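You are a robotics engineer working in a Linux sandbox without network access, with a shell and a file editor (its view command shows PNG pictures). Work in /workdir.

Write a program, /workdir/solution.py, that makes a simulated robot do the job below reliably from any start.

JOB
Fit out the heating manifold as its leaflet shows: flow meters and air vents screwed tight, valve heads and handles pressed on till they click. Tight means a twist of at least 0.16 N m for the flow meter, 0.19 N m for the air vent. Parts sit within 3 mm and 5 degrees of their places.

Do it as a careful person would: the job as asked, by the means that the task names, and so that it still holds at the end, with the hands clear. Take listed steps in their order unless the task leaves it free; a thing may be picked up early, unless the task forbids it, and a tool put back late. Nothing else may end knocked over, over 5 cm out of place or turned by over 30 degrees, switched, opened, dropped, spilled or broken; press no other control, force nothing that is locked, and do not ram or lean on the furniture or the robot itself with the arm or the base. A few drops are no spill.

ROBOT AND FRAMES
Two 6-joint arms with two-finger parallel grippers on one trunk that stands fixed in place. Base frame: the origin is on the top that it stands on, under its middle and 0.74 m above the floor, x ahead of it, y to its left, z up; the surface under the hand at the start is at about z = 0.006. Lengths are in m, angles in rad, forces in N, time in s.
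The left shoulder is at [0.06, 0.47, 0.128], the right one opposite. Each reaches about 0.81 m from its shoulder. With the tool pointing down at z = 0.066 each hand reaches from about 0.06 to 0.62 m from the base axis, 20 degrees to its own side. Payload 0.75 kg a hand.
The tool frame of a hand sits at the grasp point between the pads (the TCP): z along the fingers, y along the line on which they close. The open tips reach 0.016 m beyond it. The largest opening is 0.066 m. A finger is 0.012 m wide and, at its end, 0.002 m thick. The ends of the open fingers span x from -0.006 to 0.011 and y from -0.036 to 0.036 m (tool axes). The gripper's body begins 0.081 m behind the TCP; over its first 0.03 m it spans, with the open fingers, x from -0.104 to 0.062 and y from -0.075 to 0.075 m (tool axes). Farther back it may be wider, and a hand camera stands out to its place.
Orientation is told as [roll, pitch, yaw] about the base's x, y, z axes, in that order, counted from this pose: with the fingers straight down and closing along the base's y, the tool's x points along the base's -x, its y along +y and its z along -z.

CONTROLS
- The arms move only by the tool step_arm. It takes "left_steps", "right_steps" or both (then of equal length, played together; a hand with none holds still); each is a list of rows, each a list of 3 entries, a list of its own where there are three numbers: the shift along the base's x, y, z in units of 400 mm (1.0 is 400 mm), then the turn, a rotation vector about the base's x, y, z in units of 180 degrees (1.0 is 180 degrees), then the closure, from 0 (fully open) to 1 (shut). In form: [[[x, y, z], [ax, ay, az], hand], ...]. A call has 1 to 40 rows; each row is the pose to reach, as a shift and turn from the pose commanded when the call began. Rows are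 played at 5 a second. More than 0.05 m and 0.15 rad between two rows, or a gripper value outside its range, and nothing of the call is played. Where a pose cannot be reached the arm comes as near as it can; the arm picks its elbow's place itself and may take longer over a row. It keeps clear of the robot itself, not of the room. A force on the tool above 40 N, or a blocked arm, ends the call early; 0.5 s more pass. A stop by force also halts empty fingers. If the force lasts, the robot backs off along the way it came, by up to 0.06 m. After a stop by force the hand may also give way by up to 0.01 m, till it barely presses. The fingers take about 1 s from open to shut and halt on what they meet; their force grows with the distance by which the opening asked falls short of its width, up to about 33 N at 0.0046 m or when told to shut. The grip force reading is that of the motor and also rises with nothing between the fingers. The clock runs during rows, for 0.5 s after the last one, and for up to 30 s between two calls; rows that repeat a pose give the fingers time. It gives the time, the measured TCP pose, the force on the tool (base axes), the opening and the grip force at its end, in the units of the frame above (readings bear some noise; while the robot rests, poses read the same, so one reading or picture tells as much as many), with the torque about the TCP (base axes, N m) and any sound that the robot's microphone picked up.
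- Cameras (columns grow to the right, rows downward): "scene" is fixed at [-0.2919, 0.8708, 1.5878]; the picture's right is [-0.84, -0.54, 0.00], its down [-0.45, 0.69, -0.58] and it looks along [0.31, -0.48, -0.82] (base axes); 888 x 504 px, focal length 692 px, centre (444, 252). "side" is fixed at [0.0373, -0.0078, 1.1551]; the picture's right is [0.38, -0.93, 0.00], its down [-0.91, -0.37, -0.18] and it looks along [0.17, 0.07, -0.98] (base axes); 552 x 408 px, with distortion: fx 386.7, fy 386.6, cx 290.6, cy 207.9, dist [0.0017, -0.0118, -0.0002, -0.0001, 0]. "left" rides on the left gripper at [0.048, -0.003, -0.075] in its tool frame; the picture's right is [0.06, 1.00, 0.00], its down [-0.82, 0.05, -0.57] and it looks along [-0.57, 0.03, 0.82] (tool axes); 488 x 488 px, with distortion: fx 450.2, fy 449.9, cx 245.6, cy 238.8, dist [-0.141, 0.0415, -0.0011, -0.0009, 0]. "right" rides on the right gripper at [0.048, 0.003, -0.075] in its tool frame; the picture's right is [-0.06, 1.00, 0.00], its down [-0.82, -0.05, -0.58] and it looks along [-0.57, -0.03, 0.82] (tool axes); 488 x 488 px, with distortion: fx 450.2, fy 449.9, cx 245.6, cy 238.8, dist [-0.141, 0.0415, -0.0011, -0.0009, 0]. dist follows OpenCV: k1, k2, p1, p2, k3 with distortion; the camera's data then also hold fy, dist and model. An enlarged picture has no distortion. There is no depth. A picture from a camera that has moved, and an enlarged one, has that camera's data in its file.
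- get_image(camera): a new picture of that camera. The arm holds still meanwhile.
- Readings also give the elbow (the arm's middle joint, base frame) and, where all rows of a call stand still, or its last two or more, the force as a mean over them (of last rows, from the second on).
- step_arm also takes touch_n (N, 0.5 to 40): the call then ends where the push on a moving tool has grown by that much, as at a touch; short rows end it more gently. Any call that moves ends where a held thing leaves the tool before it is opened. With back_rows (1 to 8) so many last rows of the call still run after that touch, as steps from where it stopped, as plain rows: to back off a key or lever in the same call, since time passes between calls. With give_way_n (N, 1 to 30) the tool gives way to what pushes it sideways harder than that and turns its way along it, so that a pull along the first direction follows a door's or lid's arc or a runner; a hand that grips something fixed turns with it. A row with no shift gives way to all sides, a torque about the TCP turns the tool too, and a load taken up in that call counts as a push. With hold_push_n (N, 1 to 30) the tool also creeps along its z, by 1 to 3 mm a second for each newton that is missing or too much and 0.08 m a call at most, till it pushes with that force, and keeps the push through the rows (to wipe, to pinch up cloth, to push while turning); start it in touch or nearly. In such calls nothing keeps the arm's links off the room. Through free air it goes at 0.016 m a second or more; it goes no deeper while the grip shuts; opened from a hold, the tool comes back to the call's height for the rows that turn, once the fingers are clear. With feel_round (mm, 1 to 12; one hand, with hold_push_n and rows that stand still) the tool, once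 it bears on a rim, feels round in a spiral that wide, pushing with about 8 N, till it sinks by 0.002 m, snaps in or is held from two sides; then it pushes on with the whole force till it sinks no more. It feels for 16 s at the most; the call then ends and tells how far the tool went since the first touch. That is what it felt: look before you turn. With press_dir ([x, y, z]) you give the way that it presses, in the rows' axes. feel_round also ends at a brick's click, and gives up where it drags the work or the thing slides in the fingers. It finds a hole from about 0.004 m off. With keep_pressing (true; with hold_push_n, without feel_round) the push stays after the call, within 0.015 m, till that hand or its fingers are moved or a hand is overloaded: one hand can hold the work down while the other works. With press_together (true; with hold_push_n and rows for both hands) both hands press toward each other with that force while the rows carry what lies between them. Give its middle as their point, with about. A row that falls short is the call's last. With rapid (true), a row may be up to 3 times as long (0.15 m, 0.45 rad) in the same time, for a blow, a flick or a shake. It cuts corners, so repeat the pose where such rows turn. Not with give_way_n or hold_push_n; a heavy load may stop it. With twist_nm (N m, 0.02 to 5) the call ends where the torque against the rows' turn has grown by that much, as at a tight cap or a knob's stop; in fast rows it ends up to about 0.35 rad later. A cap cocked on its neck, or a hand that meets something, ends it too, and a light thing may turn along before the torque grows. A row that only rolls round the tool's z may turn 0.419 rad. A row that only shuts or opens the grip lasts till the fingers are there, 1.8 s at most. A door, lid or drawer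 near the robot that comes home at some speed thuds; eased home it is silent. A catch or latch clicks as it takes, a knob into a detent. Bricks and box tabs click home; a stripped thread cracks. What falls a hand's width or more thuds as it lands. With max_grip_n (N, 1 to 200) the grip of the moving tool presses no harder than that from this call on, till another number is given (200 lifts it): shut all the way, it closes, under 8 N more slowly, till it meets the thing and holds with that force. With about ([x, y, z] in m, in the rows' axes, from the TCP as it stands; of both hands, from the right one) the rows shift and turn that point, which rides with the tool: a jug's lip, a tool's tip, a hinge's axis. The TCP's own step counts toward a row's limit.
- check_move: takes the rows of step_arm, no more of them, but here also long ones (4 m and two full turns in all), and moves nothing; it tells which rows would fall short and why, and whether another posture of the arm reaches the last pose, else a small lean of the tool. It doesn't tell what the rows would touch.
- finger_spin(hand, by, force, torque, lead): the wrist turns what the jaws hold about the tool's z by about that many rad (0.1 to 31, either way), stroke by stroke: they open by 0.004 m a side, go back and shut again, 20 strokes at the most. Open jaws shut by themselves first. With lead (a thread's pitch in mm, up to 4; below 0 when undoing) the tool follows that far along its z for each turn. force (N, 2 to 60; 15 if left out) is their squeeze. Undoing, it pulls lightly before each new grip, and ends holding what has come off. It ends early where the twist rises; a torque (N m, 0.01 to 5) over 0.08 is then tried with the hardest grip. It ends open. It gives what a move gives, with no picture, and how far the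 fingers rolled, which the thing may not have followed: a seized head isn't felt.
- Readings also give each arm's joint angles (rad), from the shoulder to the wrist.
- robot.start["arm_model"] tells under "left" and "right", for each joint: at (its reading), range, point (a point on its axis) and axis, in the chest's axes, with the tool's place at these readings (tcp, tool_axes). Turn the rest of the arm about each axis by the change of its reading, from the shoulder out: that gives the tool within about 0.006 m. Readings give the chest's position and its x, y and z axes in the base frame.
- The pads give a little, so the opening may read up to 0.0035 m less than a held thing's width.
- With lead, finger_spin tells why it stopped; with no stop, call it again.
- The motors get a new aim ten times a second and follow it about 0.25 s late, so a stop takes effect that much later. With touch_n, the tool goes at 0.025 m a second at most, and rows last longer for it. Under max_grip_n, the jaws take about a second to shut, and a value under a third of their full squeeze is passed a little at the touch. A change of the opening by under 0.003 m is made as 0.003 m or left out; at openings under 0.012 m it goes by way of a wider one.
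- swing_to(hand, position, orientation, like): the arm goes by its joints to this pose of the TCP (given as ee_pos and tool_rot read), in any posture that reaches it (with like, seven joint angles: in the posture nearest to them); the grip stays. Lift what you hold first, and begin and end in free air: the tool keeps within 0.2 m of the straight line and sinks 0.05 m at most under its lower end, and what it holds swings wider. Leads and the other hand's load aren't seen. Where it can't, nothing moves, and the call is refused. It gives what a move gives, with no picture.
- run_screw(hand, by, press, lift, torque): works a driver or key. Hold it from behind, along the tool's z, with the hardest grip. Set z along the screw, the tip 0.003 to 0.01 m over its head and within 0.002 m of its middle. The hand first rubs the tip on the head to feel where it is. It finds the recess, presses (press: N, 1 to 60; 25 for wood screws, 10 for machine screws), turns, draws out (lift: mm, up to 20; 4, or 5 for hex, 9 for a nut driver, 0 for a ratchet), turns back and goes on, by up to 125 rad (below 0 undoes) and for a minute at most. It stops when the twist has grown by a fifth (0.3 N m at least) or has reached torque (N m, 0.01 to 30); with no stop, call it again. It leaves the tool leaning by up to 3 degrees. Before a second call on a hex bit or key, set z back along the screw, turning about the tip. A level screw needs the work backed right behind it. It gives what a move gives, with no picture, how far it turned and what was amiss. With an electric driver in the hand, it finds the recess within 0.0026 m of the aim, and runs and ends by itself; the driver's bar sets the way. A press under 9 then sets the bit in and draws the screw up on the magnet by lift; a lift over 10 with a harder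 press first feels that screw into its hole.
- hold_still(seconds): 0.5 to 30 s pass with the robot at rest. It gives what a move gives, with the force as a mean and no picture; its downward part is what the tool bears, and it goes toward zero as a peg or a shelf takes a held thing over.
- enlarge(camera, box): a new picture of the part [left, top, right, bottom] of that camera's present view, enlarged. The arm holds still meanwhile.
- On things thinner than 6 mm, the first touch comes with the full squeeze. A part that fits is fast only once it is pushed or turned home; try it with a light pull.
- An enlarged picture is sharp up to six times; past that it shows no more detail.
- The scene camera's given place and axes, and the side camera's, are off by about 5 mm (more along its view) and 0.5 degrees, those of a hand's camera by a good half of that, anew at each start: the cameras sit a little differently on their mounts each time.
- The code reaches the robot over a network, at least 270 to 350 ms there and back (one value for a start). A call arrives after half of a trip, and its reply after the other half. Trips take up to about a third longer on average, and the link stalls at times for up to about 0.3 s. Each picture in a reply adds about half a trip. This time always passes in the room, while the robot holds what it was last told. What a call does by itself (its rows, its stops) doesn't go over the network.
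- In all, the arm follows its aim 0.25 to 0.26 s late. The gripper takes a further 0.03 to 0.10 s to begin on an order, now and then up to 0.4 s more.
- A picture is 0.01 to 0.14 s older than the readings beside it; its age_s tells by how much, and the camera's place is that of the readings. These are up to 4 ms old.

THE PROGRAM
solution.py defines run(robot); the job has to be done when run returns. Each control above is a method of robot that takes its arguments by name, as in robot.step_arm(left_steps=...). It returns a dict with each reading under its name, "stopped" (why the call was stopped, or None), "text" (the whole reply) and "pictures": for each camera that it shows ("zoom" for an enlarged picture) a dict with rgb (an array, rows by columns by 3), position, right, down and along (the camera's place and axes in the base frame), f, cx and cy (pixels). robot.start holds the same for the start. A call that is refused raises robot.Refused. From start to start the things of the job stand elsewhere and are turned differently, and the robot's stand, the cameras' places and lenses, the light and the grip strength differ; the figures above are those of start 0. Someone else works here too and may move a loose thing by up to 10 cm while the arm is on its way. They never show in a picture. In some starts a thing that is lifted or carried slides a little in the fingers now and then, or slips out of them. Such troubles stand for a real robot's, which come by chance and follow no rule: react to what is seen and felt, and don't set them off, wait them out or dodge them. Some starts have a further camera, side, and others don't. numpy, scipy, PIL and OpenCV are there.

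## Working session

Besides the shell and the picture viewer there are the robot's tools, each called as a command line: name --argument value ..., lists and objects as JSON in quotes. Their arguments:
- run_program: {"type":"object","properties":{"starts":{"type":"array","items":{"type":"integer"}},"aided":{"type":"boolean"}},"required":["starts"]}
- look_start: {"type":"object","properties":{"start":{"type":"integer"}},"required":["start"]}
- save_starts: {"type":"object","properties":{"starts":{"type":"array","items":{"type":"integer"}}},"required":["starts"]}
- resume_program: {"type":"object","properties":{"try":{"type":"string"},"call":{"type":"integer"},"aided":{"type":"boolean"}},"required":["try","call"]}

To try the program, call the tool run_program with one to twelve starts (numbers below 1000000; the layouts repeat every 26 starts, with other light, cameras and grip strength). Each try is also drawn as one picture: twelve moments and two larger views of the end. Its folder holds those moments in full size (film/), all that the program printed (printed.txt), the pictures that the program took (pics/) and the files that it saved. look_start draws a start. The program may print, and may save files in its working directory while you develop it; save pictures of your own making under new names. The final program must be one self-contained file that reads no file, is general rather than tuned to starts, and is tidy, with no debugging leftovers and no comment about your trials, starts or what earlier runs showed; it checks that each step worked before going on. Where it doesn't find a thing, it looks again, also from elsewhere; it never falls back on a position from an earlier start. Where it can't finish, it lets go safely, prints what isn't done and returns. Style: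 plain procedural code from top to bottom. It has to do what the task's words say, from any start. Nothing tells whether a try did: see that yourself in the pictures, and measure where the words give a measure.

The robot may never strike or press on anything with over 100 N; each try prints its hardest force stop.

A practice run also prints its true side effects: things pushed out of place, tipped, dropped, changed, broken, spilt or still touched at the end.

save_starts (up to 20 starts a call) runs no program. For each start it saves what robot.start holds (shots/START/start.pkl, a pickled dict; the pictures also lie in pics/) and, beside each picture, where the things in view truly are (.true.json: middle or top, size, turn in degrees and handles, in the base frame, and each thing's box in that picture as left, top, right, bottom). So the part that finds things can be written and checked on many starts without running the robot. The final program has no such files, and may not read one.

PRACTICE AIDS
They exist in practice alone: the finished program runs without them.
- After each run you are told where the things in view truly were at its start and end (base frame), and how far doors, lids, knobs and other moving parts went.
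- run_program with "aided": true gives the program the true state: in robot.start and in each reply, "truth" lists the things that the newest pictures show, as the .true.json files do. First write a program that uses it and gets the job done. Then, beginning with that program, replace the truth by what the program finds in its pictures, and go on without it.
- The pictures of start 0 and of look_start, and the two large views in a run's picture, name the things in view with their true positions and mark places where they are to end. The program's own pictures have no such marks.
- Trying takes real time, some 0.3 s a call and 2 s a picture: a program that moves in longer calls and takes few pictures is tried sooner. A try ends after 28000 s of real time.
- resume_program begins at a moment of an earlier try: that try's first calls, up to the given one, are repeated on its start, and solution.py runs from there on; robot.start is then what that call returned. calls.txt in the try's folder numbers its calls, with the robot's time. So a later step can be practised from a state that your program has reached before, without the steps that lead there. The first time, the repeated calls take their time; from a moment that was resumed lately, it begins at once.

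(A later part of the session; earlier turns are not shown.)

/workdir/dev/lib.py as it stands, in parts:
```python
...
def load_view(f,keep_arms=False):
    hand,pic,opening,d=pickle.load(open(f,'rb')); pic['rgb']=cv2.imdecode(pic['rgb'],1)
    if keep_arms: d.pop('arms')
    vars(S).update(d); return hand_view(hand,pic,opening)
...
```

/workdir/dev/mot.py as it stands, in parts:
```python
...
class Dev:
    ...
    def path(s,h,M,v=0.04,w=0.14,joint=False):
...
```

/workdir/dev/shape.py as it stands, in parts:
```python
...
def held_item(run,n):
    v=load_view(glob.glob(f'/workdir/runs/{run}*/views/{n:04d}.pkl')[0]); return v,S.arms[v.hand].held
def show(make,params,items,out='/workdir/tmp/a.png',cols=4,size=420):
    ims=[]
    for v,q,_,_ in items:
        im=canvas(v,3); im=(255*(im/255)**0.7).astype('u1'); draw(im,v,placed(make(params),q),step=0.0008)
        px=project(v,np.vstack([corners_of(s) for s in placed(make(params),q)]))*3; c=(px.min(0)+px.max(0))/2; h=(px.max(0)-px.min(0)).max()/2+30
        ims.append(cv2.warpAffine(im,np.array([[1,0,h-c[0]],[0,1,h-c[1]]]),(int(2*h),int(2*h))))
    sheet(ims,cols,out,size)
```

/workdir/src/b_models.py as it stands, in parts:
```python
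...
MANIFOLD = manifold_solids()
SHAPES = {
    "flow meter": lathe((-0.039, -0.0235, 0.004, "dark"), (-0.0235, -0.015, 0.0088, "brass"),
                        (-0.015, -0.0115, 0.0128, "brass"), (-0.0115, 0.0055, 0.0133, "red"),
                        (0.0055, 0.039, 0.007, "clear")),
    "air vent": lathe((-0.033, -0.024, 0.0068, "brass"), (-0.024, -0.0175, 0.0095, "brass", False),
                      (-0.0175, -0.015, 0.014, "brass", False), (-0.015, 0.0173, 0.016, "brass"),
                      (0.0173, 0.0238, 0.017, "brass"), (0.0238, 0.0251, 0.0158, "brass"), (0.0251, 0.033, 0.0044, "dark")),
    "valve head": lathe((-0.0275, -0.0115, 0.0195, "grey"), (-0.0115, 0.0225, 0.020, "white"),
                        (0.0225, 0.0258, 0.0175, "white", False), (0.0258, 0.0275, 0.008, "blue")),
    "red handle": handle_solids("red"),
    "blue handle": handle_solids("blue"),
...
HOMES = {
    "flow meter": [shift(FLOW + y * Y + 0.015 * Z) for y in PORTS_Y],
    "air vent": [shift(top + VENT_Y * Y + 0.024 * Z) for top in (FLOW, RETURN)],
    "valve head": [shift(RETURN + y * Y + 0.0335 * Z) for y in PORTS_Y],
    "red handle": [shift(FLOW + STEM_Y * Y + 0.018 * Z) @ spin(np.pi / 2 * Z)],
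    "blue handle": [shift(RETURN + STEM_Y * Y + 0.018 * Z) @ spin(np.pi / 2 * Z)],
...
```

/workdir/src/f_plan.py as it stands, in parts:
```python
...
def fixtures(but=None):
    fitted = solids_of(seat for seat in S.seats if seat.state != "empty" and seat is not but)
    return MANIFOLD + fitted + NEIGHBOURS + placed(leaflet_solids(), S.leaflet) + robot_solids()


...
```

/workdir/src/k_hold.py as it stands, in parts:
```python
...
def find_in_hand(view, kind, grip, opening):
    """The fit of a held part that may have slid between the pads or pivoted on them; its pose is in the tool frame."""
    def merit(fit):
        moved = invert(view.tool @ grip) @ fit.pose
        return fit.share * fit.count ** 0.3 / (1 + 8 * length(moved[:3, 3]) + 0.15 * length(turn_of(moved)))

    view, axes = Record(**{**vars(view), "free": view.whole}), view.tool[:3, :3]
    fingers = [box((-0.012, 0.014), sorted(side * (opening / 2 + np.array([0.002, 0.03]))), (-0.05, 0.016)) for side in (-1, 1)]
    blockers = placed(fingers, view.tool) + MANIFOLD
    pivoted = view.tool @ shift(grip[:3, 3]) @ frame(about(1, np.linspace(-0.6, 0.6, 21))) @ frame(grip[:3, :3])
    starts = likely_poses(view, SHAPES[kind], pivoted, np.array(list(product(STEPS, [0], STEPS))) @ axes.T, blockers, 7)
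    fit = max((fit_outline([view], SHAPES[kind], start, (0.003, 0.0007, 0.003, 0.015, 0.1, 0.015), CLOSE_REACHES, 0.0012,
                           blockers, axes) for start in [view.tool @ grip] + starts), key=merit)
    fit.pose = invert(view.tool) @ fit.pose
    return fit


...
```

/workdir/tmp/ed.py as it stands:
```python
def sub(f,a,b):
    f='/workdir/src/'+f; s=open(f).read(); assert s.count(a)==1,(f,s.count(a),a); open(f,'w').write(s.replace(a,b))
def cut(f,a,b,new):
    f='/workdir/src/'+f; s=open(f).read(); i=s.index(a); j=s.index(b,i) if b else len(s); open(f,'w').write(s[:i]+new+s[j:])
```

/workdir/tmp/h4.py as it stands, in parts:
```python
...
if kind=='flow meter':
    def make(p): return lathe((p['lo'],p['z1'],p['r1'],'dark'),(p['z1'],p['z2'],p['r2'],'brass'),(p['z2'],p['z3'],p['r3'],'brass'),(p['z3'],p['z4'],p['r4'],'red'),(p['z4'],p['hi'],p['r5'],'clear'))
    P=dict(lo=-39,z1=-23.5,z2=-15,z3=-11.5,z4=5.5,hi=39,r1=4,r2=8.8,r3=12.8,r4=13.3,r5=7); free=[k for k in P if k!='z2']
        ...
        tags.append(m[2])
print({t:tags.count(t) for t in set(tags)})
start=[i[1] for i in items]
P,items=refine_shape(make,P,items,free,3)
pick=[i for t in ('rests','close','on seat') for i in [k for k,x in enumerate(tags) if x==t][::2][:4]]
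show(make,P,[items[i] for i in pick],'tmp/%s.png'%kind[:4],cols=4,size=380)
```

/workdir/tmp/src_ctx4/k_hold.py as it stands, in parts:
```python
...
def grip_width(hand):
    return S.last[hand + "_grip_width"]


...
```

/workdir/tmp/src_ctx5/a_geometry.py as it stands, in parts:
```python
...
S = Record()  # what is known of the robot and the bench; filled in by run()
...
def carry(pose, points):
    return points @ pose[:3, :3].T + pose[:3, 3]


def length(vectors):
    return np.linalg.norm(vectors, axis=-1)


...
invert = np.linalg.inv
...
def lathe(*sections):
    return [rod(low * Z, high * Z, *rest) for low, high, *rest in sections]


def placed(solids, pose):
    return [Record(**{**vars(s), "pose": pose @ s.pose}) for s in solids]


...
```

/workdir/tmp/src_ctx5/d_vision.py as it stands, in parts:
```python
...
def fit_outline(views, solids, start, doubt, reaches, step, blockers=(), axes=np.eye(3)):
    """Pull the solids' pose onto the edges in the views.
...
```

View /workdir/tmp/flow.png

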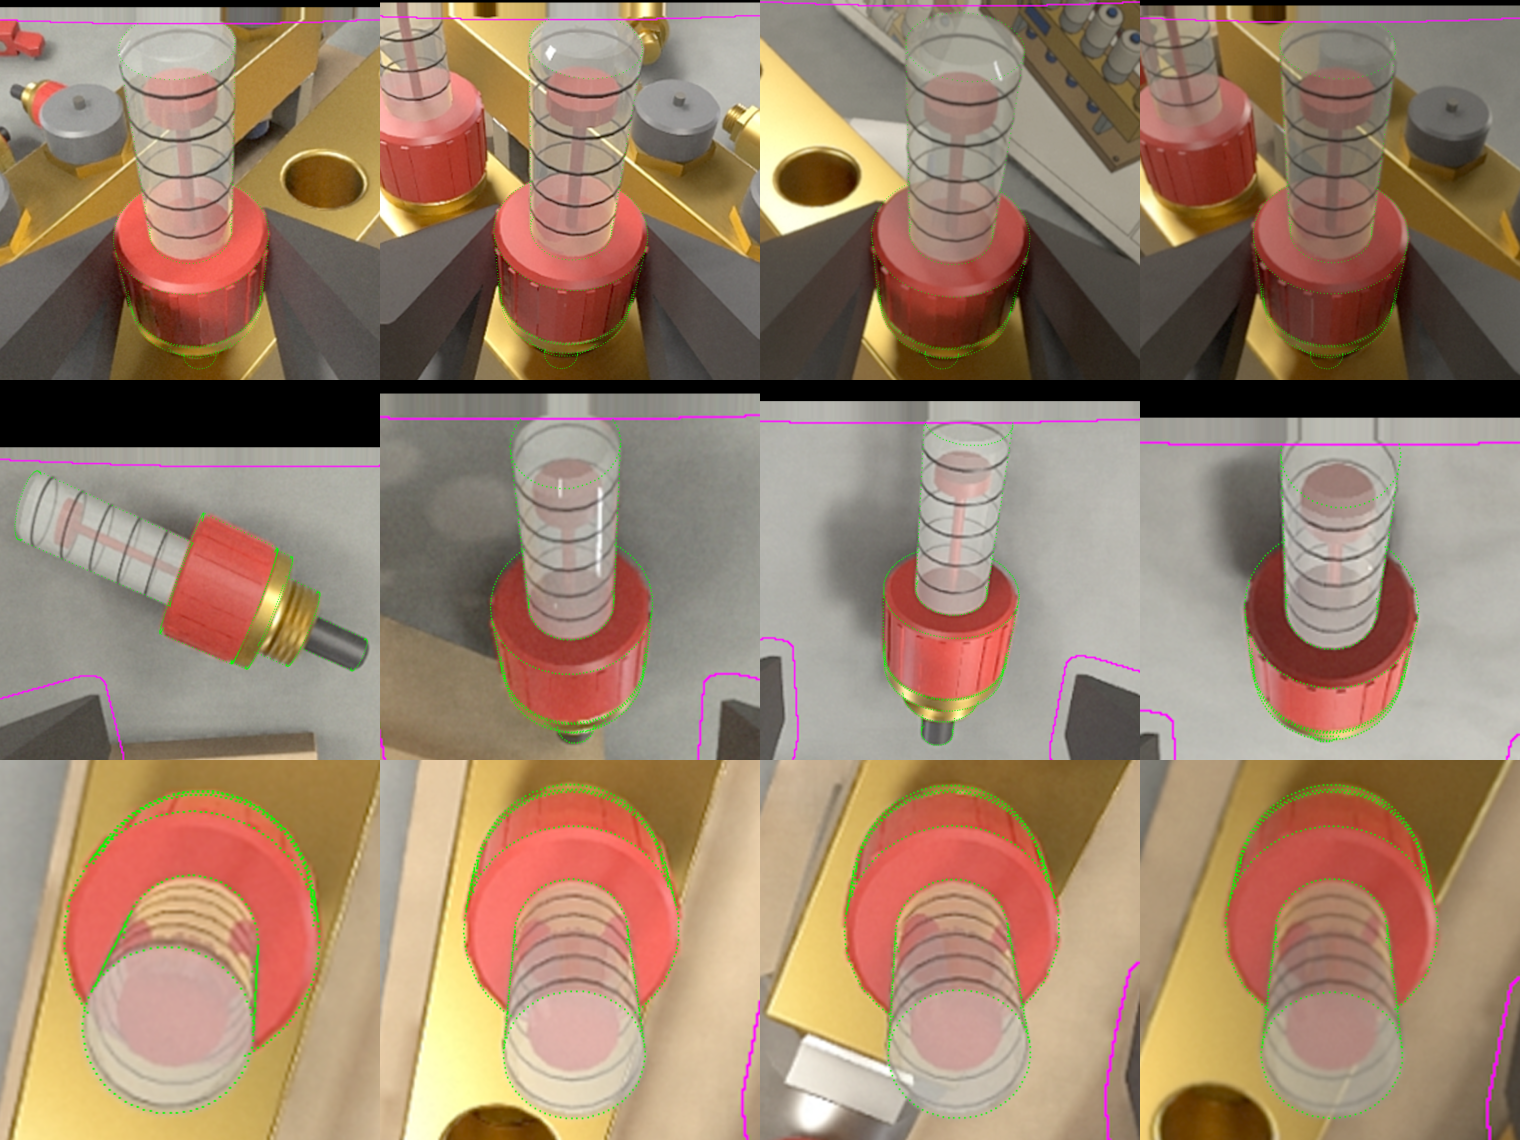

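View /workdir/tmp/valv.png

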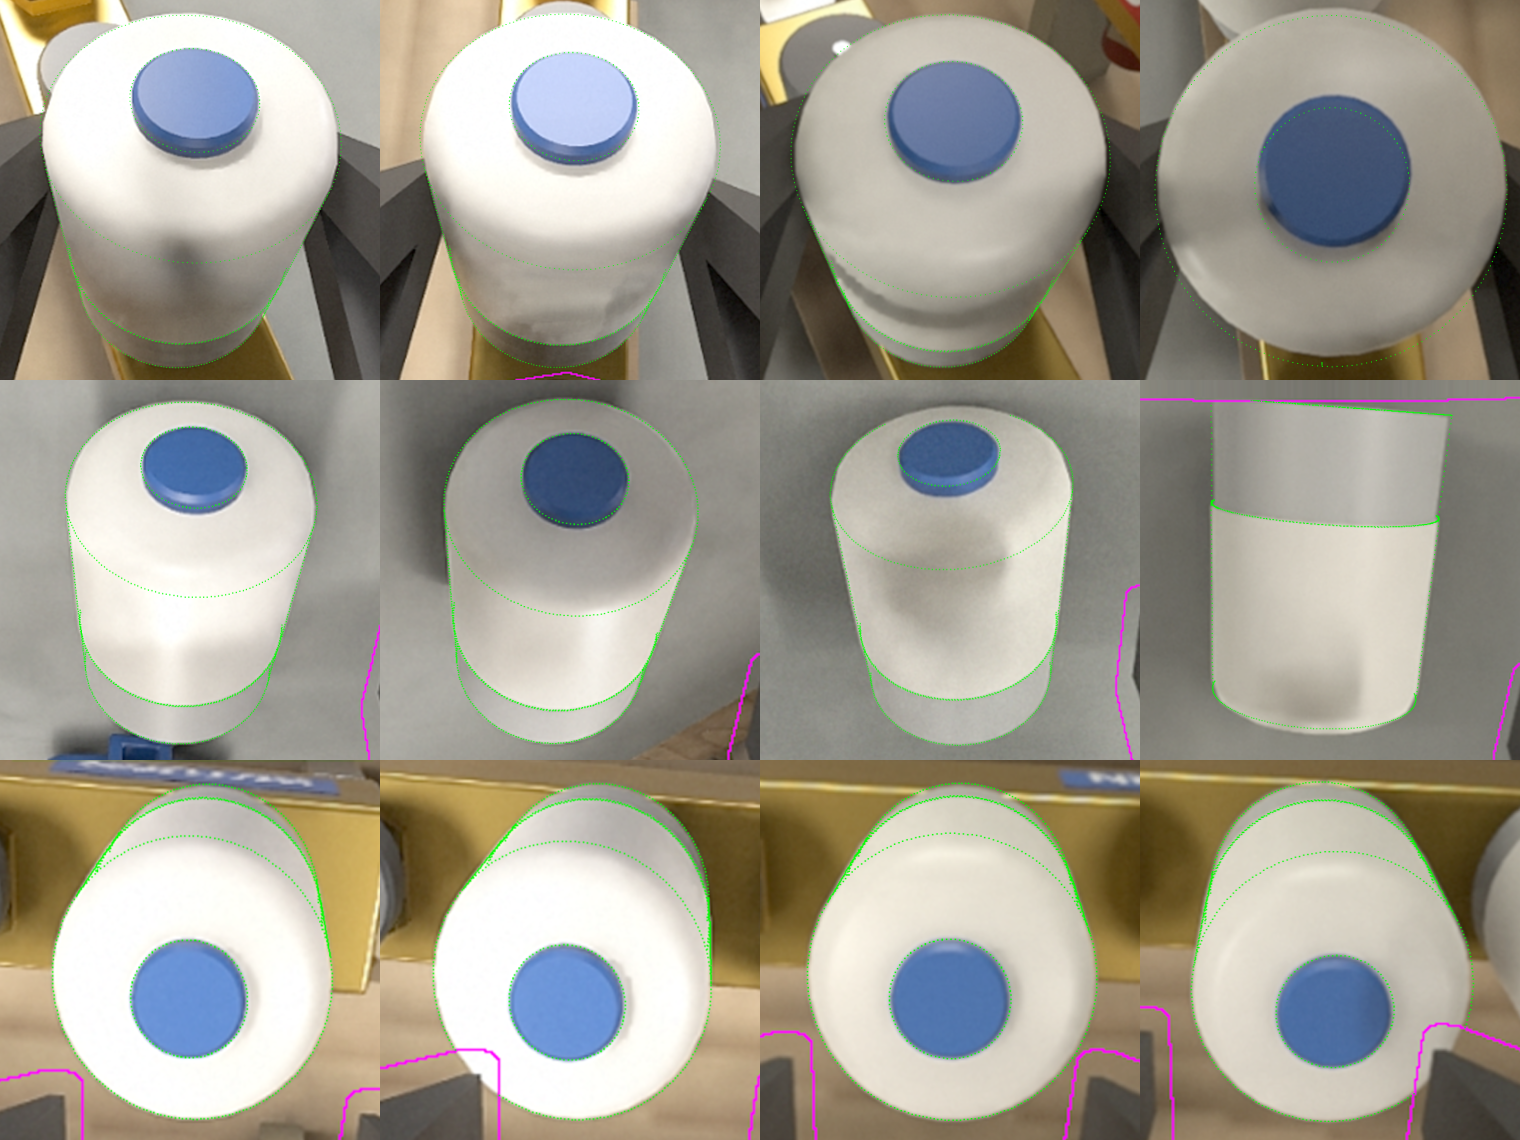

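```bash
cd /workdir && python3 - <<'E'
exec(open('/workdir/tmp/ed.py').read())
cut('b_models.py','    "flow meter": lathe(','    "air vent": lathe(','''    "flow meter": lathe((-0.0385, -0.0235, 0.0039, "dark"), (-0.0235, -0.015, 0.0088, "brass"),
                        (-0.015, -0.0114, 0.013, "brass"), (-0.0114, 0.0056, 0.0131, "red"),
                        (0.0056, 0.039, 0.007, "clear")),
''')
cut('b_models.py','    "valve head": lathe(','    "red handle": handle','''    "valve head": lathe((-0.0275, -0.0115, 0.0198, "grey"), (-0.0275, -0.0275, 0.0152, "grey"),
                        (-0.0115, 0.0221, 0.020, "white"), (0.0221, 0.025, 0.0165, "white", False),
                        (0.025, 0.0275, 0.008, "blue")),
''')
sub('k_hold.py','blockers = placed(fingers, view.tool) + MANIFOLD','blockers = placed(fingers, view.tool) + fixtures()')
E
cat > tmp/d6.py <<'E'
exec(open('/workdir/dev/lib.py').read())
import re
for run in sys.argv[1:]:
    d=glob.glob(f'/workdir/runs/{run}*')[0]; log=open(d+'/log.txt').read()
    ns=[int(m[1]) for m in re.finditer(r'\[(\d+)\] rests',log)]+([309,327,346,771,776] if '28' in run else [])
    for n in ns:
        if not os.path.exists(f'{d}/views/{n:04d}.pkl'): continue
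        v=load_view(f'{d}/views/{n:04d}.pkl'); part=S.arms[v.hand].held
        if part.kind not in('flow meter','valve head'): continue
        f=find_in_hand(v,part.kind,part.grip,grip_width(v.hand))
        q0=v.tool@part.grip; q=v.tool@f.pose; seat=min(HOMES[part.kind],key=lambda h:length(h[:3,3]-q[:3,3]))
        print(n,part.kind[:4],'%.2f %d'%(f.share,f.count),np.round((carry(q0,-0.02*Z)-carry(seat,-0.02*Z))*1000,1),np.round((carry(q,-0.02*Z)-carry(seat,-0.02*Z))*1000,1),np.round(np.degrees(q[:2,2]),1))
E
(python3 tmp/d6.py 035_start28 > tmp/o1 2>&1 & python3 tmp/d6.py 035_start36 > tmp/o2 2>&1; wait); cat tmp/o1 tmp/o2
```

```text
152 flow 0.80 387 [0.  0.4 4.1] [-0.4  0.8  4.7] [ 0.8 -1.1]
236 flow 0.74 388 [1.4 1.1 7.6] [1.6 1.3 7.5] [-0.5 -0.9]
401 flow 0.79 392 [-0.6 -0.4  4.3] [-0.7 -0.5  4.6] [0.8 0.6]
502 flow 0.67 377 [0.2 0.2 5.3] [-0.3 -0.2  4.5] [0.4 0. ]
738 valv 0.68 528 [-0.1 -0.8  2.8] [-0.  -0.2  3.3] [-0.2 -1.3]
819 valv 0.74 422 [-0.4 -0.5  4.1] [-0.1  0.1  4.2] [-0.3 -2.4]
873 valv 0.65 530 [ 0.4 -2.6  2.9] [ 0.3 -0.8  3.6] [ 0.7 -3.1]
940 valv 0.63 537 [1.  2.2 2.7] [1.  0.5 3.4] [-0.1  2. ]
309 flow 0.75 490 [-2.6 -2.8  6.5] [-5.8 -5.   6.4] [0.4 0.6]
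327 flow 0.74 502 [-1.7 -3.3  6.7] [-2.4 -4.1  6.7] [1.2 1.9]
346 flow 0.72 518 [-3.1 -2.9  6.6] [-3.3 -2.9  6.3] [1.1 1.1]
771 valv 0.61 252 [ 1.6  0.6 27.7] [ 1.3  2.9 27.5] [ 0.2 -5.3]
776 valv 0.69 126 [ 0.6 -1.2 12.4] [ 0.6 -3.4 12.9] [-0.8 -1.6]
169 flow 0.60 403 [0.5 0.6 4.9] [0.4 0.7 5.2] [-0.6 -0.7]
272 flow 0.65 298 [1.  2.5 4.9] [0.9 0.2 5.6] [-0.1  0.2]
348 flow 0.70 387 [ 0.2 -0.6  5.4] [-0.1 -0.6  6.3] [0.6 0.8]
446 flow 0.64 403 [ 0.2 -1.3  3.7] [ 0.1 -0.9  4.5] [0.3 0.7]
710 valv 0.63 513 [-0.8 -0.8  2.8] [-0.6 -0.2  3.2] [-2.5 -2.4]
776 valv 0.60 500 [-0.1 -1.   2.1] [ 0.1 -0.1  2.9] [-2.1 -0.1]
839 valv 0.75 273 [0.1 0.7 7. ] [-0.1  0.2  7.7] [0.5 2. ]
900 valv 0.55 422 [-0.1 -0.2  4.2] [0.2 0.2 4.1] [-2.5  0.9]
```

```bash
cd /workdir && cat > tmp/h5.py <<'E'
exec(open('/workdir/dev/shape.py').read())
def make(p): return SHAPES['flow meter']
items=[]
v,part=held_item('035_start28',309); q=v.tool@part.grip; q[:2,3]=(0.045,0.025); g=invert(v.tool)@q
for n in (309,295,292):
    v,part=held_item('035_start28',n); v.free=v.whole
    f=fit_outline([v],make(0),v.tool@g,(0.0003,0.0007,0.0003,0.02,0.05,0.02),(7,5,3,2),0.001,axes=v.tool[:3,:3])
    items.append((v,f.pose,0,0)); print(f.share,(invert(v.tool)@f.pose)[:3,3],g[:3,3])
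show(make,0,items[:2],cols=2,size=800)
E
python3 tmp/h5.py
```

```text
0.5941644562334217 [-0.0009  0.0002  0.0067] [-0.0011  0.0001  0.0066]
0.6788617886178862 [-0.001  -0.0001  0.0067] [-0.0011  0.0001  0.0066]
0.5986754966887418 [-0.001   0.0001  0.0066] [-0.0011  0.0001  0.0066]
```

View /workdir/tmp/a.png

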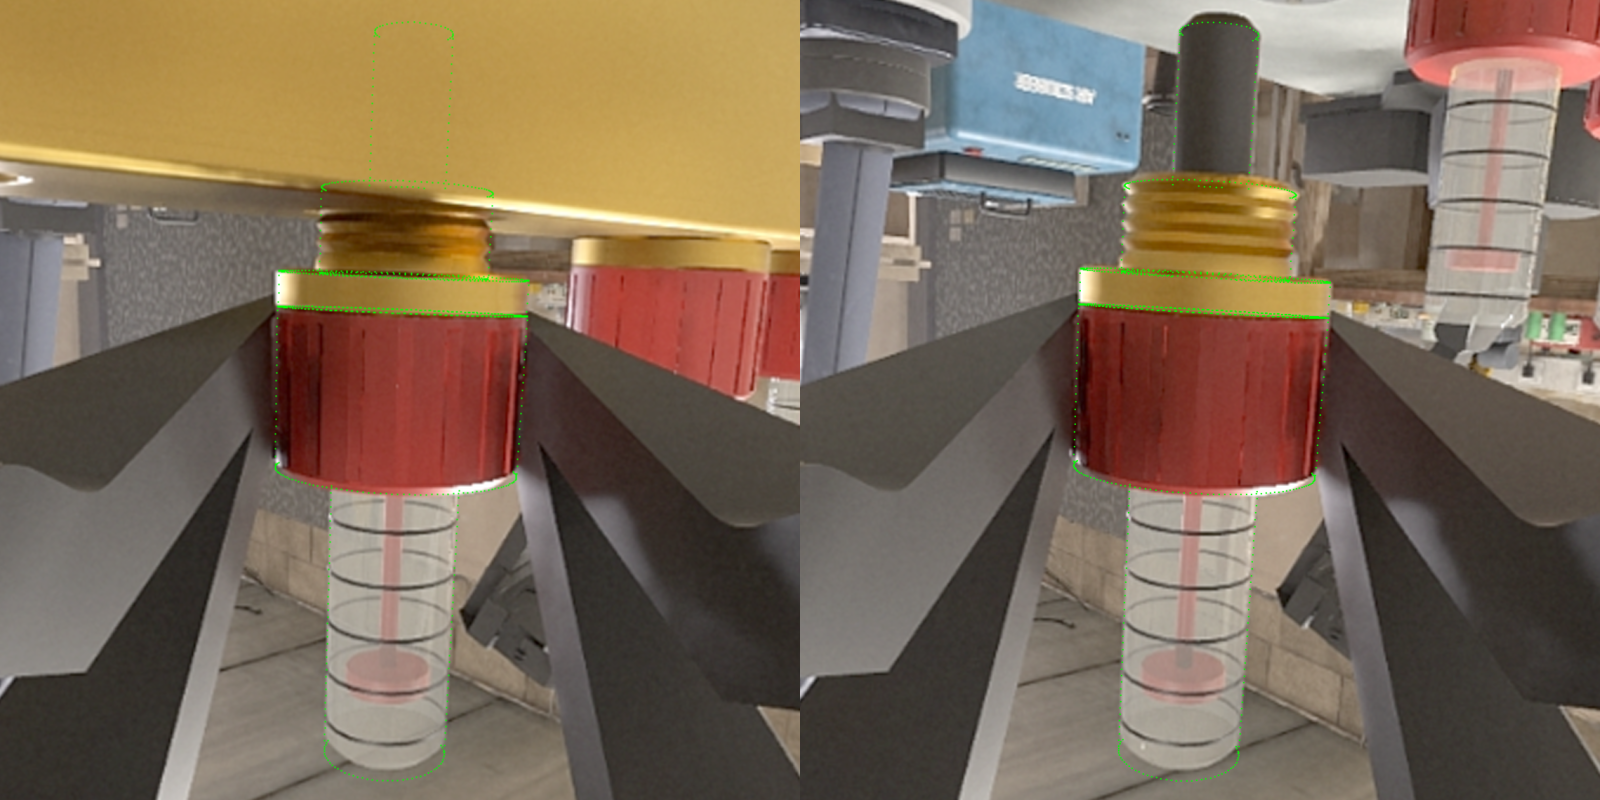

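```bash
cd /workdir && python3 - <<'E'
s=open('tmp/h4.py').read()
a=s.index("    def make(p): return lathe((p['lo'],p['z1'],p['r1'],'dark')"); b=s.index("else:")
s=s[:a]+'''    def make(p): return lathe((-0.039,p['lo'],0.0028,'dark',False),(p['lo'],p['z1'],p['r1'],'dark'),(p['z1'],p['z2'],p['r2'],'brass'),(p['z2'],p['z3'],p['r3'],'brass'),(p['z3'],p['z4'],p['r4'],'red'),(p['z4'],p['hi'],p['r5'],'clear'),(p['hi'],0.039,0.0055,'clear',False))
    P=dict(lo=-38,z1=-23.5,z2=-15,z3=-11.4,z4=5.4,hi=37.7,r1=3.9,r2=8.8,r3=13,r4=13.15,r5=7); free=[k for k in P if k!='z2']
'''+s[b:]
s=s.replace("print({t:","""v,part=held_item('035_start28',309); q=v.tool@part.grip; q[:2,3]=(0.045,0.025); g=invert(v.tool)@q
for n in (309,295,292,298,305,313,316,327):
    v,part=held_item('035_start28',n); v.free=v.whole
    items.append((v,v.tool@g,(0.0005,0.0007,0.0005,0.02,0.05,0.02),v.tool[:3,:3])); tags.append('x')
print({t:""")
s=s.replace("pick=[i for t in ('rests','close','on seat')","pick=[i for t in ('rests','x')")
open('tmp/h6.py','w').write(s)
E
python3 tmp/h6.py 'flow meter'
```

```text
{'rests': 14, 'x': 8, 'close': 28, 'on seat': 14}
0 0.2881 {'lo': -38.5, 'z1': -23.5, 'z2': -15.0, 'z3': -11.4, 'z4': 5.4, 'hi': 37.7, 'r1': 3.9, 'r2': 9.05, 'r3': 13.0, 'r4': 13.15, 'r5': 7.0}
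1 0.2889 {'lo': -38.5, 'z1': -23.38, 'z2': -15.0, 'z3': -11.4, 'z4': 5.28, 'hi': 37.7, 'r1': 3.9, 'r2': 9.05, 'r3': 13.0, 'r4': 13.15, 'r5': 7.0}
2 0.2899 {'lo': -38.5, 'z1': -23.38, 'z2': -15.0, 'z3': -11.32, 'z4': 5.28, 'hi': 37.7, 'r1': 3.9, 'r2': 9.05, 'r3': 13.08, 'r4': 13.15, 'r5': 7.0}
```

```bash
cd /workdir && python3 - <<'E'
exec(open('/workdir/tmp/ed.py').read())
cut('b_models.py','    "flow meter": lathe(','    "air vent": lathe(','''    "flow meter": lathe((-0.0385, -0.0234, 0.0039, "dark"), (-0.0234, -0.015, 0.009, "brass"),
                        (-0.015, -0.0114, 0.013, "brass"), (-0.0114, 0.0053, 0.01315, "red"),
                        (0.0053, 0.0377, 0.007, "clear"), (0.0377, 0.039, 0.0055, "clear", False)),
''')
E
sed -i 's/\[309,327,346,771,776\]/[309,327,346]/; s/not in(.flow meter.,.valve head.)/!="flow meter"/' tmp/d6.py
(python3 tmp/d6.py 035_start28 > tmp/o1 2>&1 & python3 tmp/d6.py 035_start36 031_start27 > tmp/o2 2>&1; wait); cat tmp/o1 tmp/o2
```

```text
152 flow 0.83 387 [0.  0.4 4.1] [0.2 0.2 5.4] [-0.1 -0.2]
236 flow 0.72 387 [1.4 1.1 7.6] [1.5 1.  8.7] [-0.5 -0.6]
401 flow 0.82 388 [-0.6 -0.4  4.3] [-0.1  0.1  5.6] [ 0.1 -0.1]
502 flow 0.69 376 [0.2 0.2 5.3] [-0.2  0.1  5.5] [ 0.3 -0.5]
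309 flow 0.81 485 [-2.6 -2.8  6.5] [-1.6 -2.   6.5] [1.7 2.2]
327 flow 0.72 492 [-1.7 -3.3  6.7] [-3.2 -5.9  6.8] [0.9 1.8]
346 flow 0.74 503 [-3.1 -2.9  6.6] [-4.9 -3.9  6.3] [1.  0.9]
169 flow 0.63 399 [0.5 0.6 4.9] [0.1 0.3 6.1] [-0.5 -0.4]
272 flow 0.66 325 [1.  2.5 4.9] [0.9 0.3 5.7] [-0.1  0.4]
348 flow 0.74 389 [ 0.2 -0.6  5.4] [-0.1 -0.5  6.4] [0.3 0.4]
446 flow 0.60 401 [ 0.2 -1.3  3.7] [ 0.1 -0.7  4.8] [0.3 0.2]
140 flow 0.64 381 [-0.6  0.5  4.4] [-0.6 -0.2  5.2] [0.1 0.3]
210 flow 0.76 373 [-0.3 -0.6  4.3] [-0.3 -0.5  4.9] [-0.   0.2]
300 flow 0.73 366 [-0.4 -0.5  4.5] [-0.1 -0.1  6. ] [0.4 0.4]
400 flow 0.73 383 [ 0.6 -1.4  6.7] [ 0.7 -0.7  7.9] [-0.7 -0.4]
```

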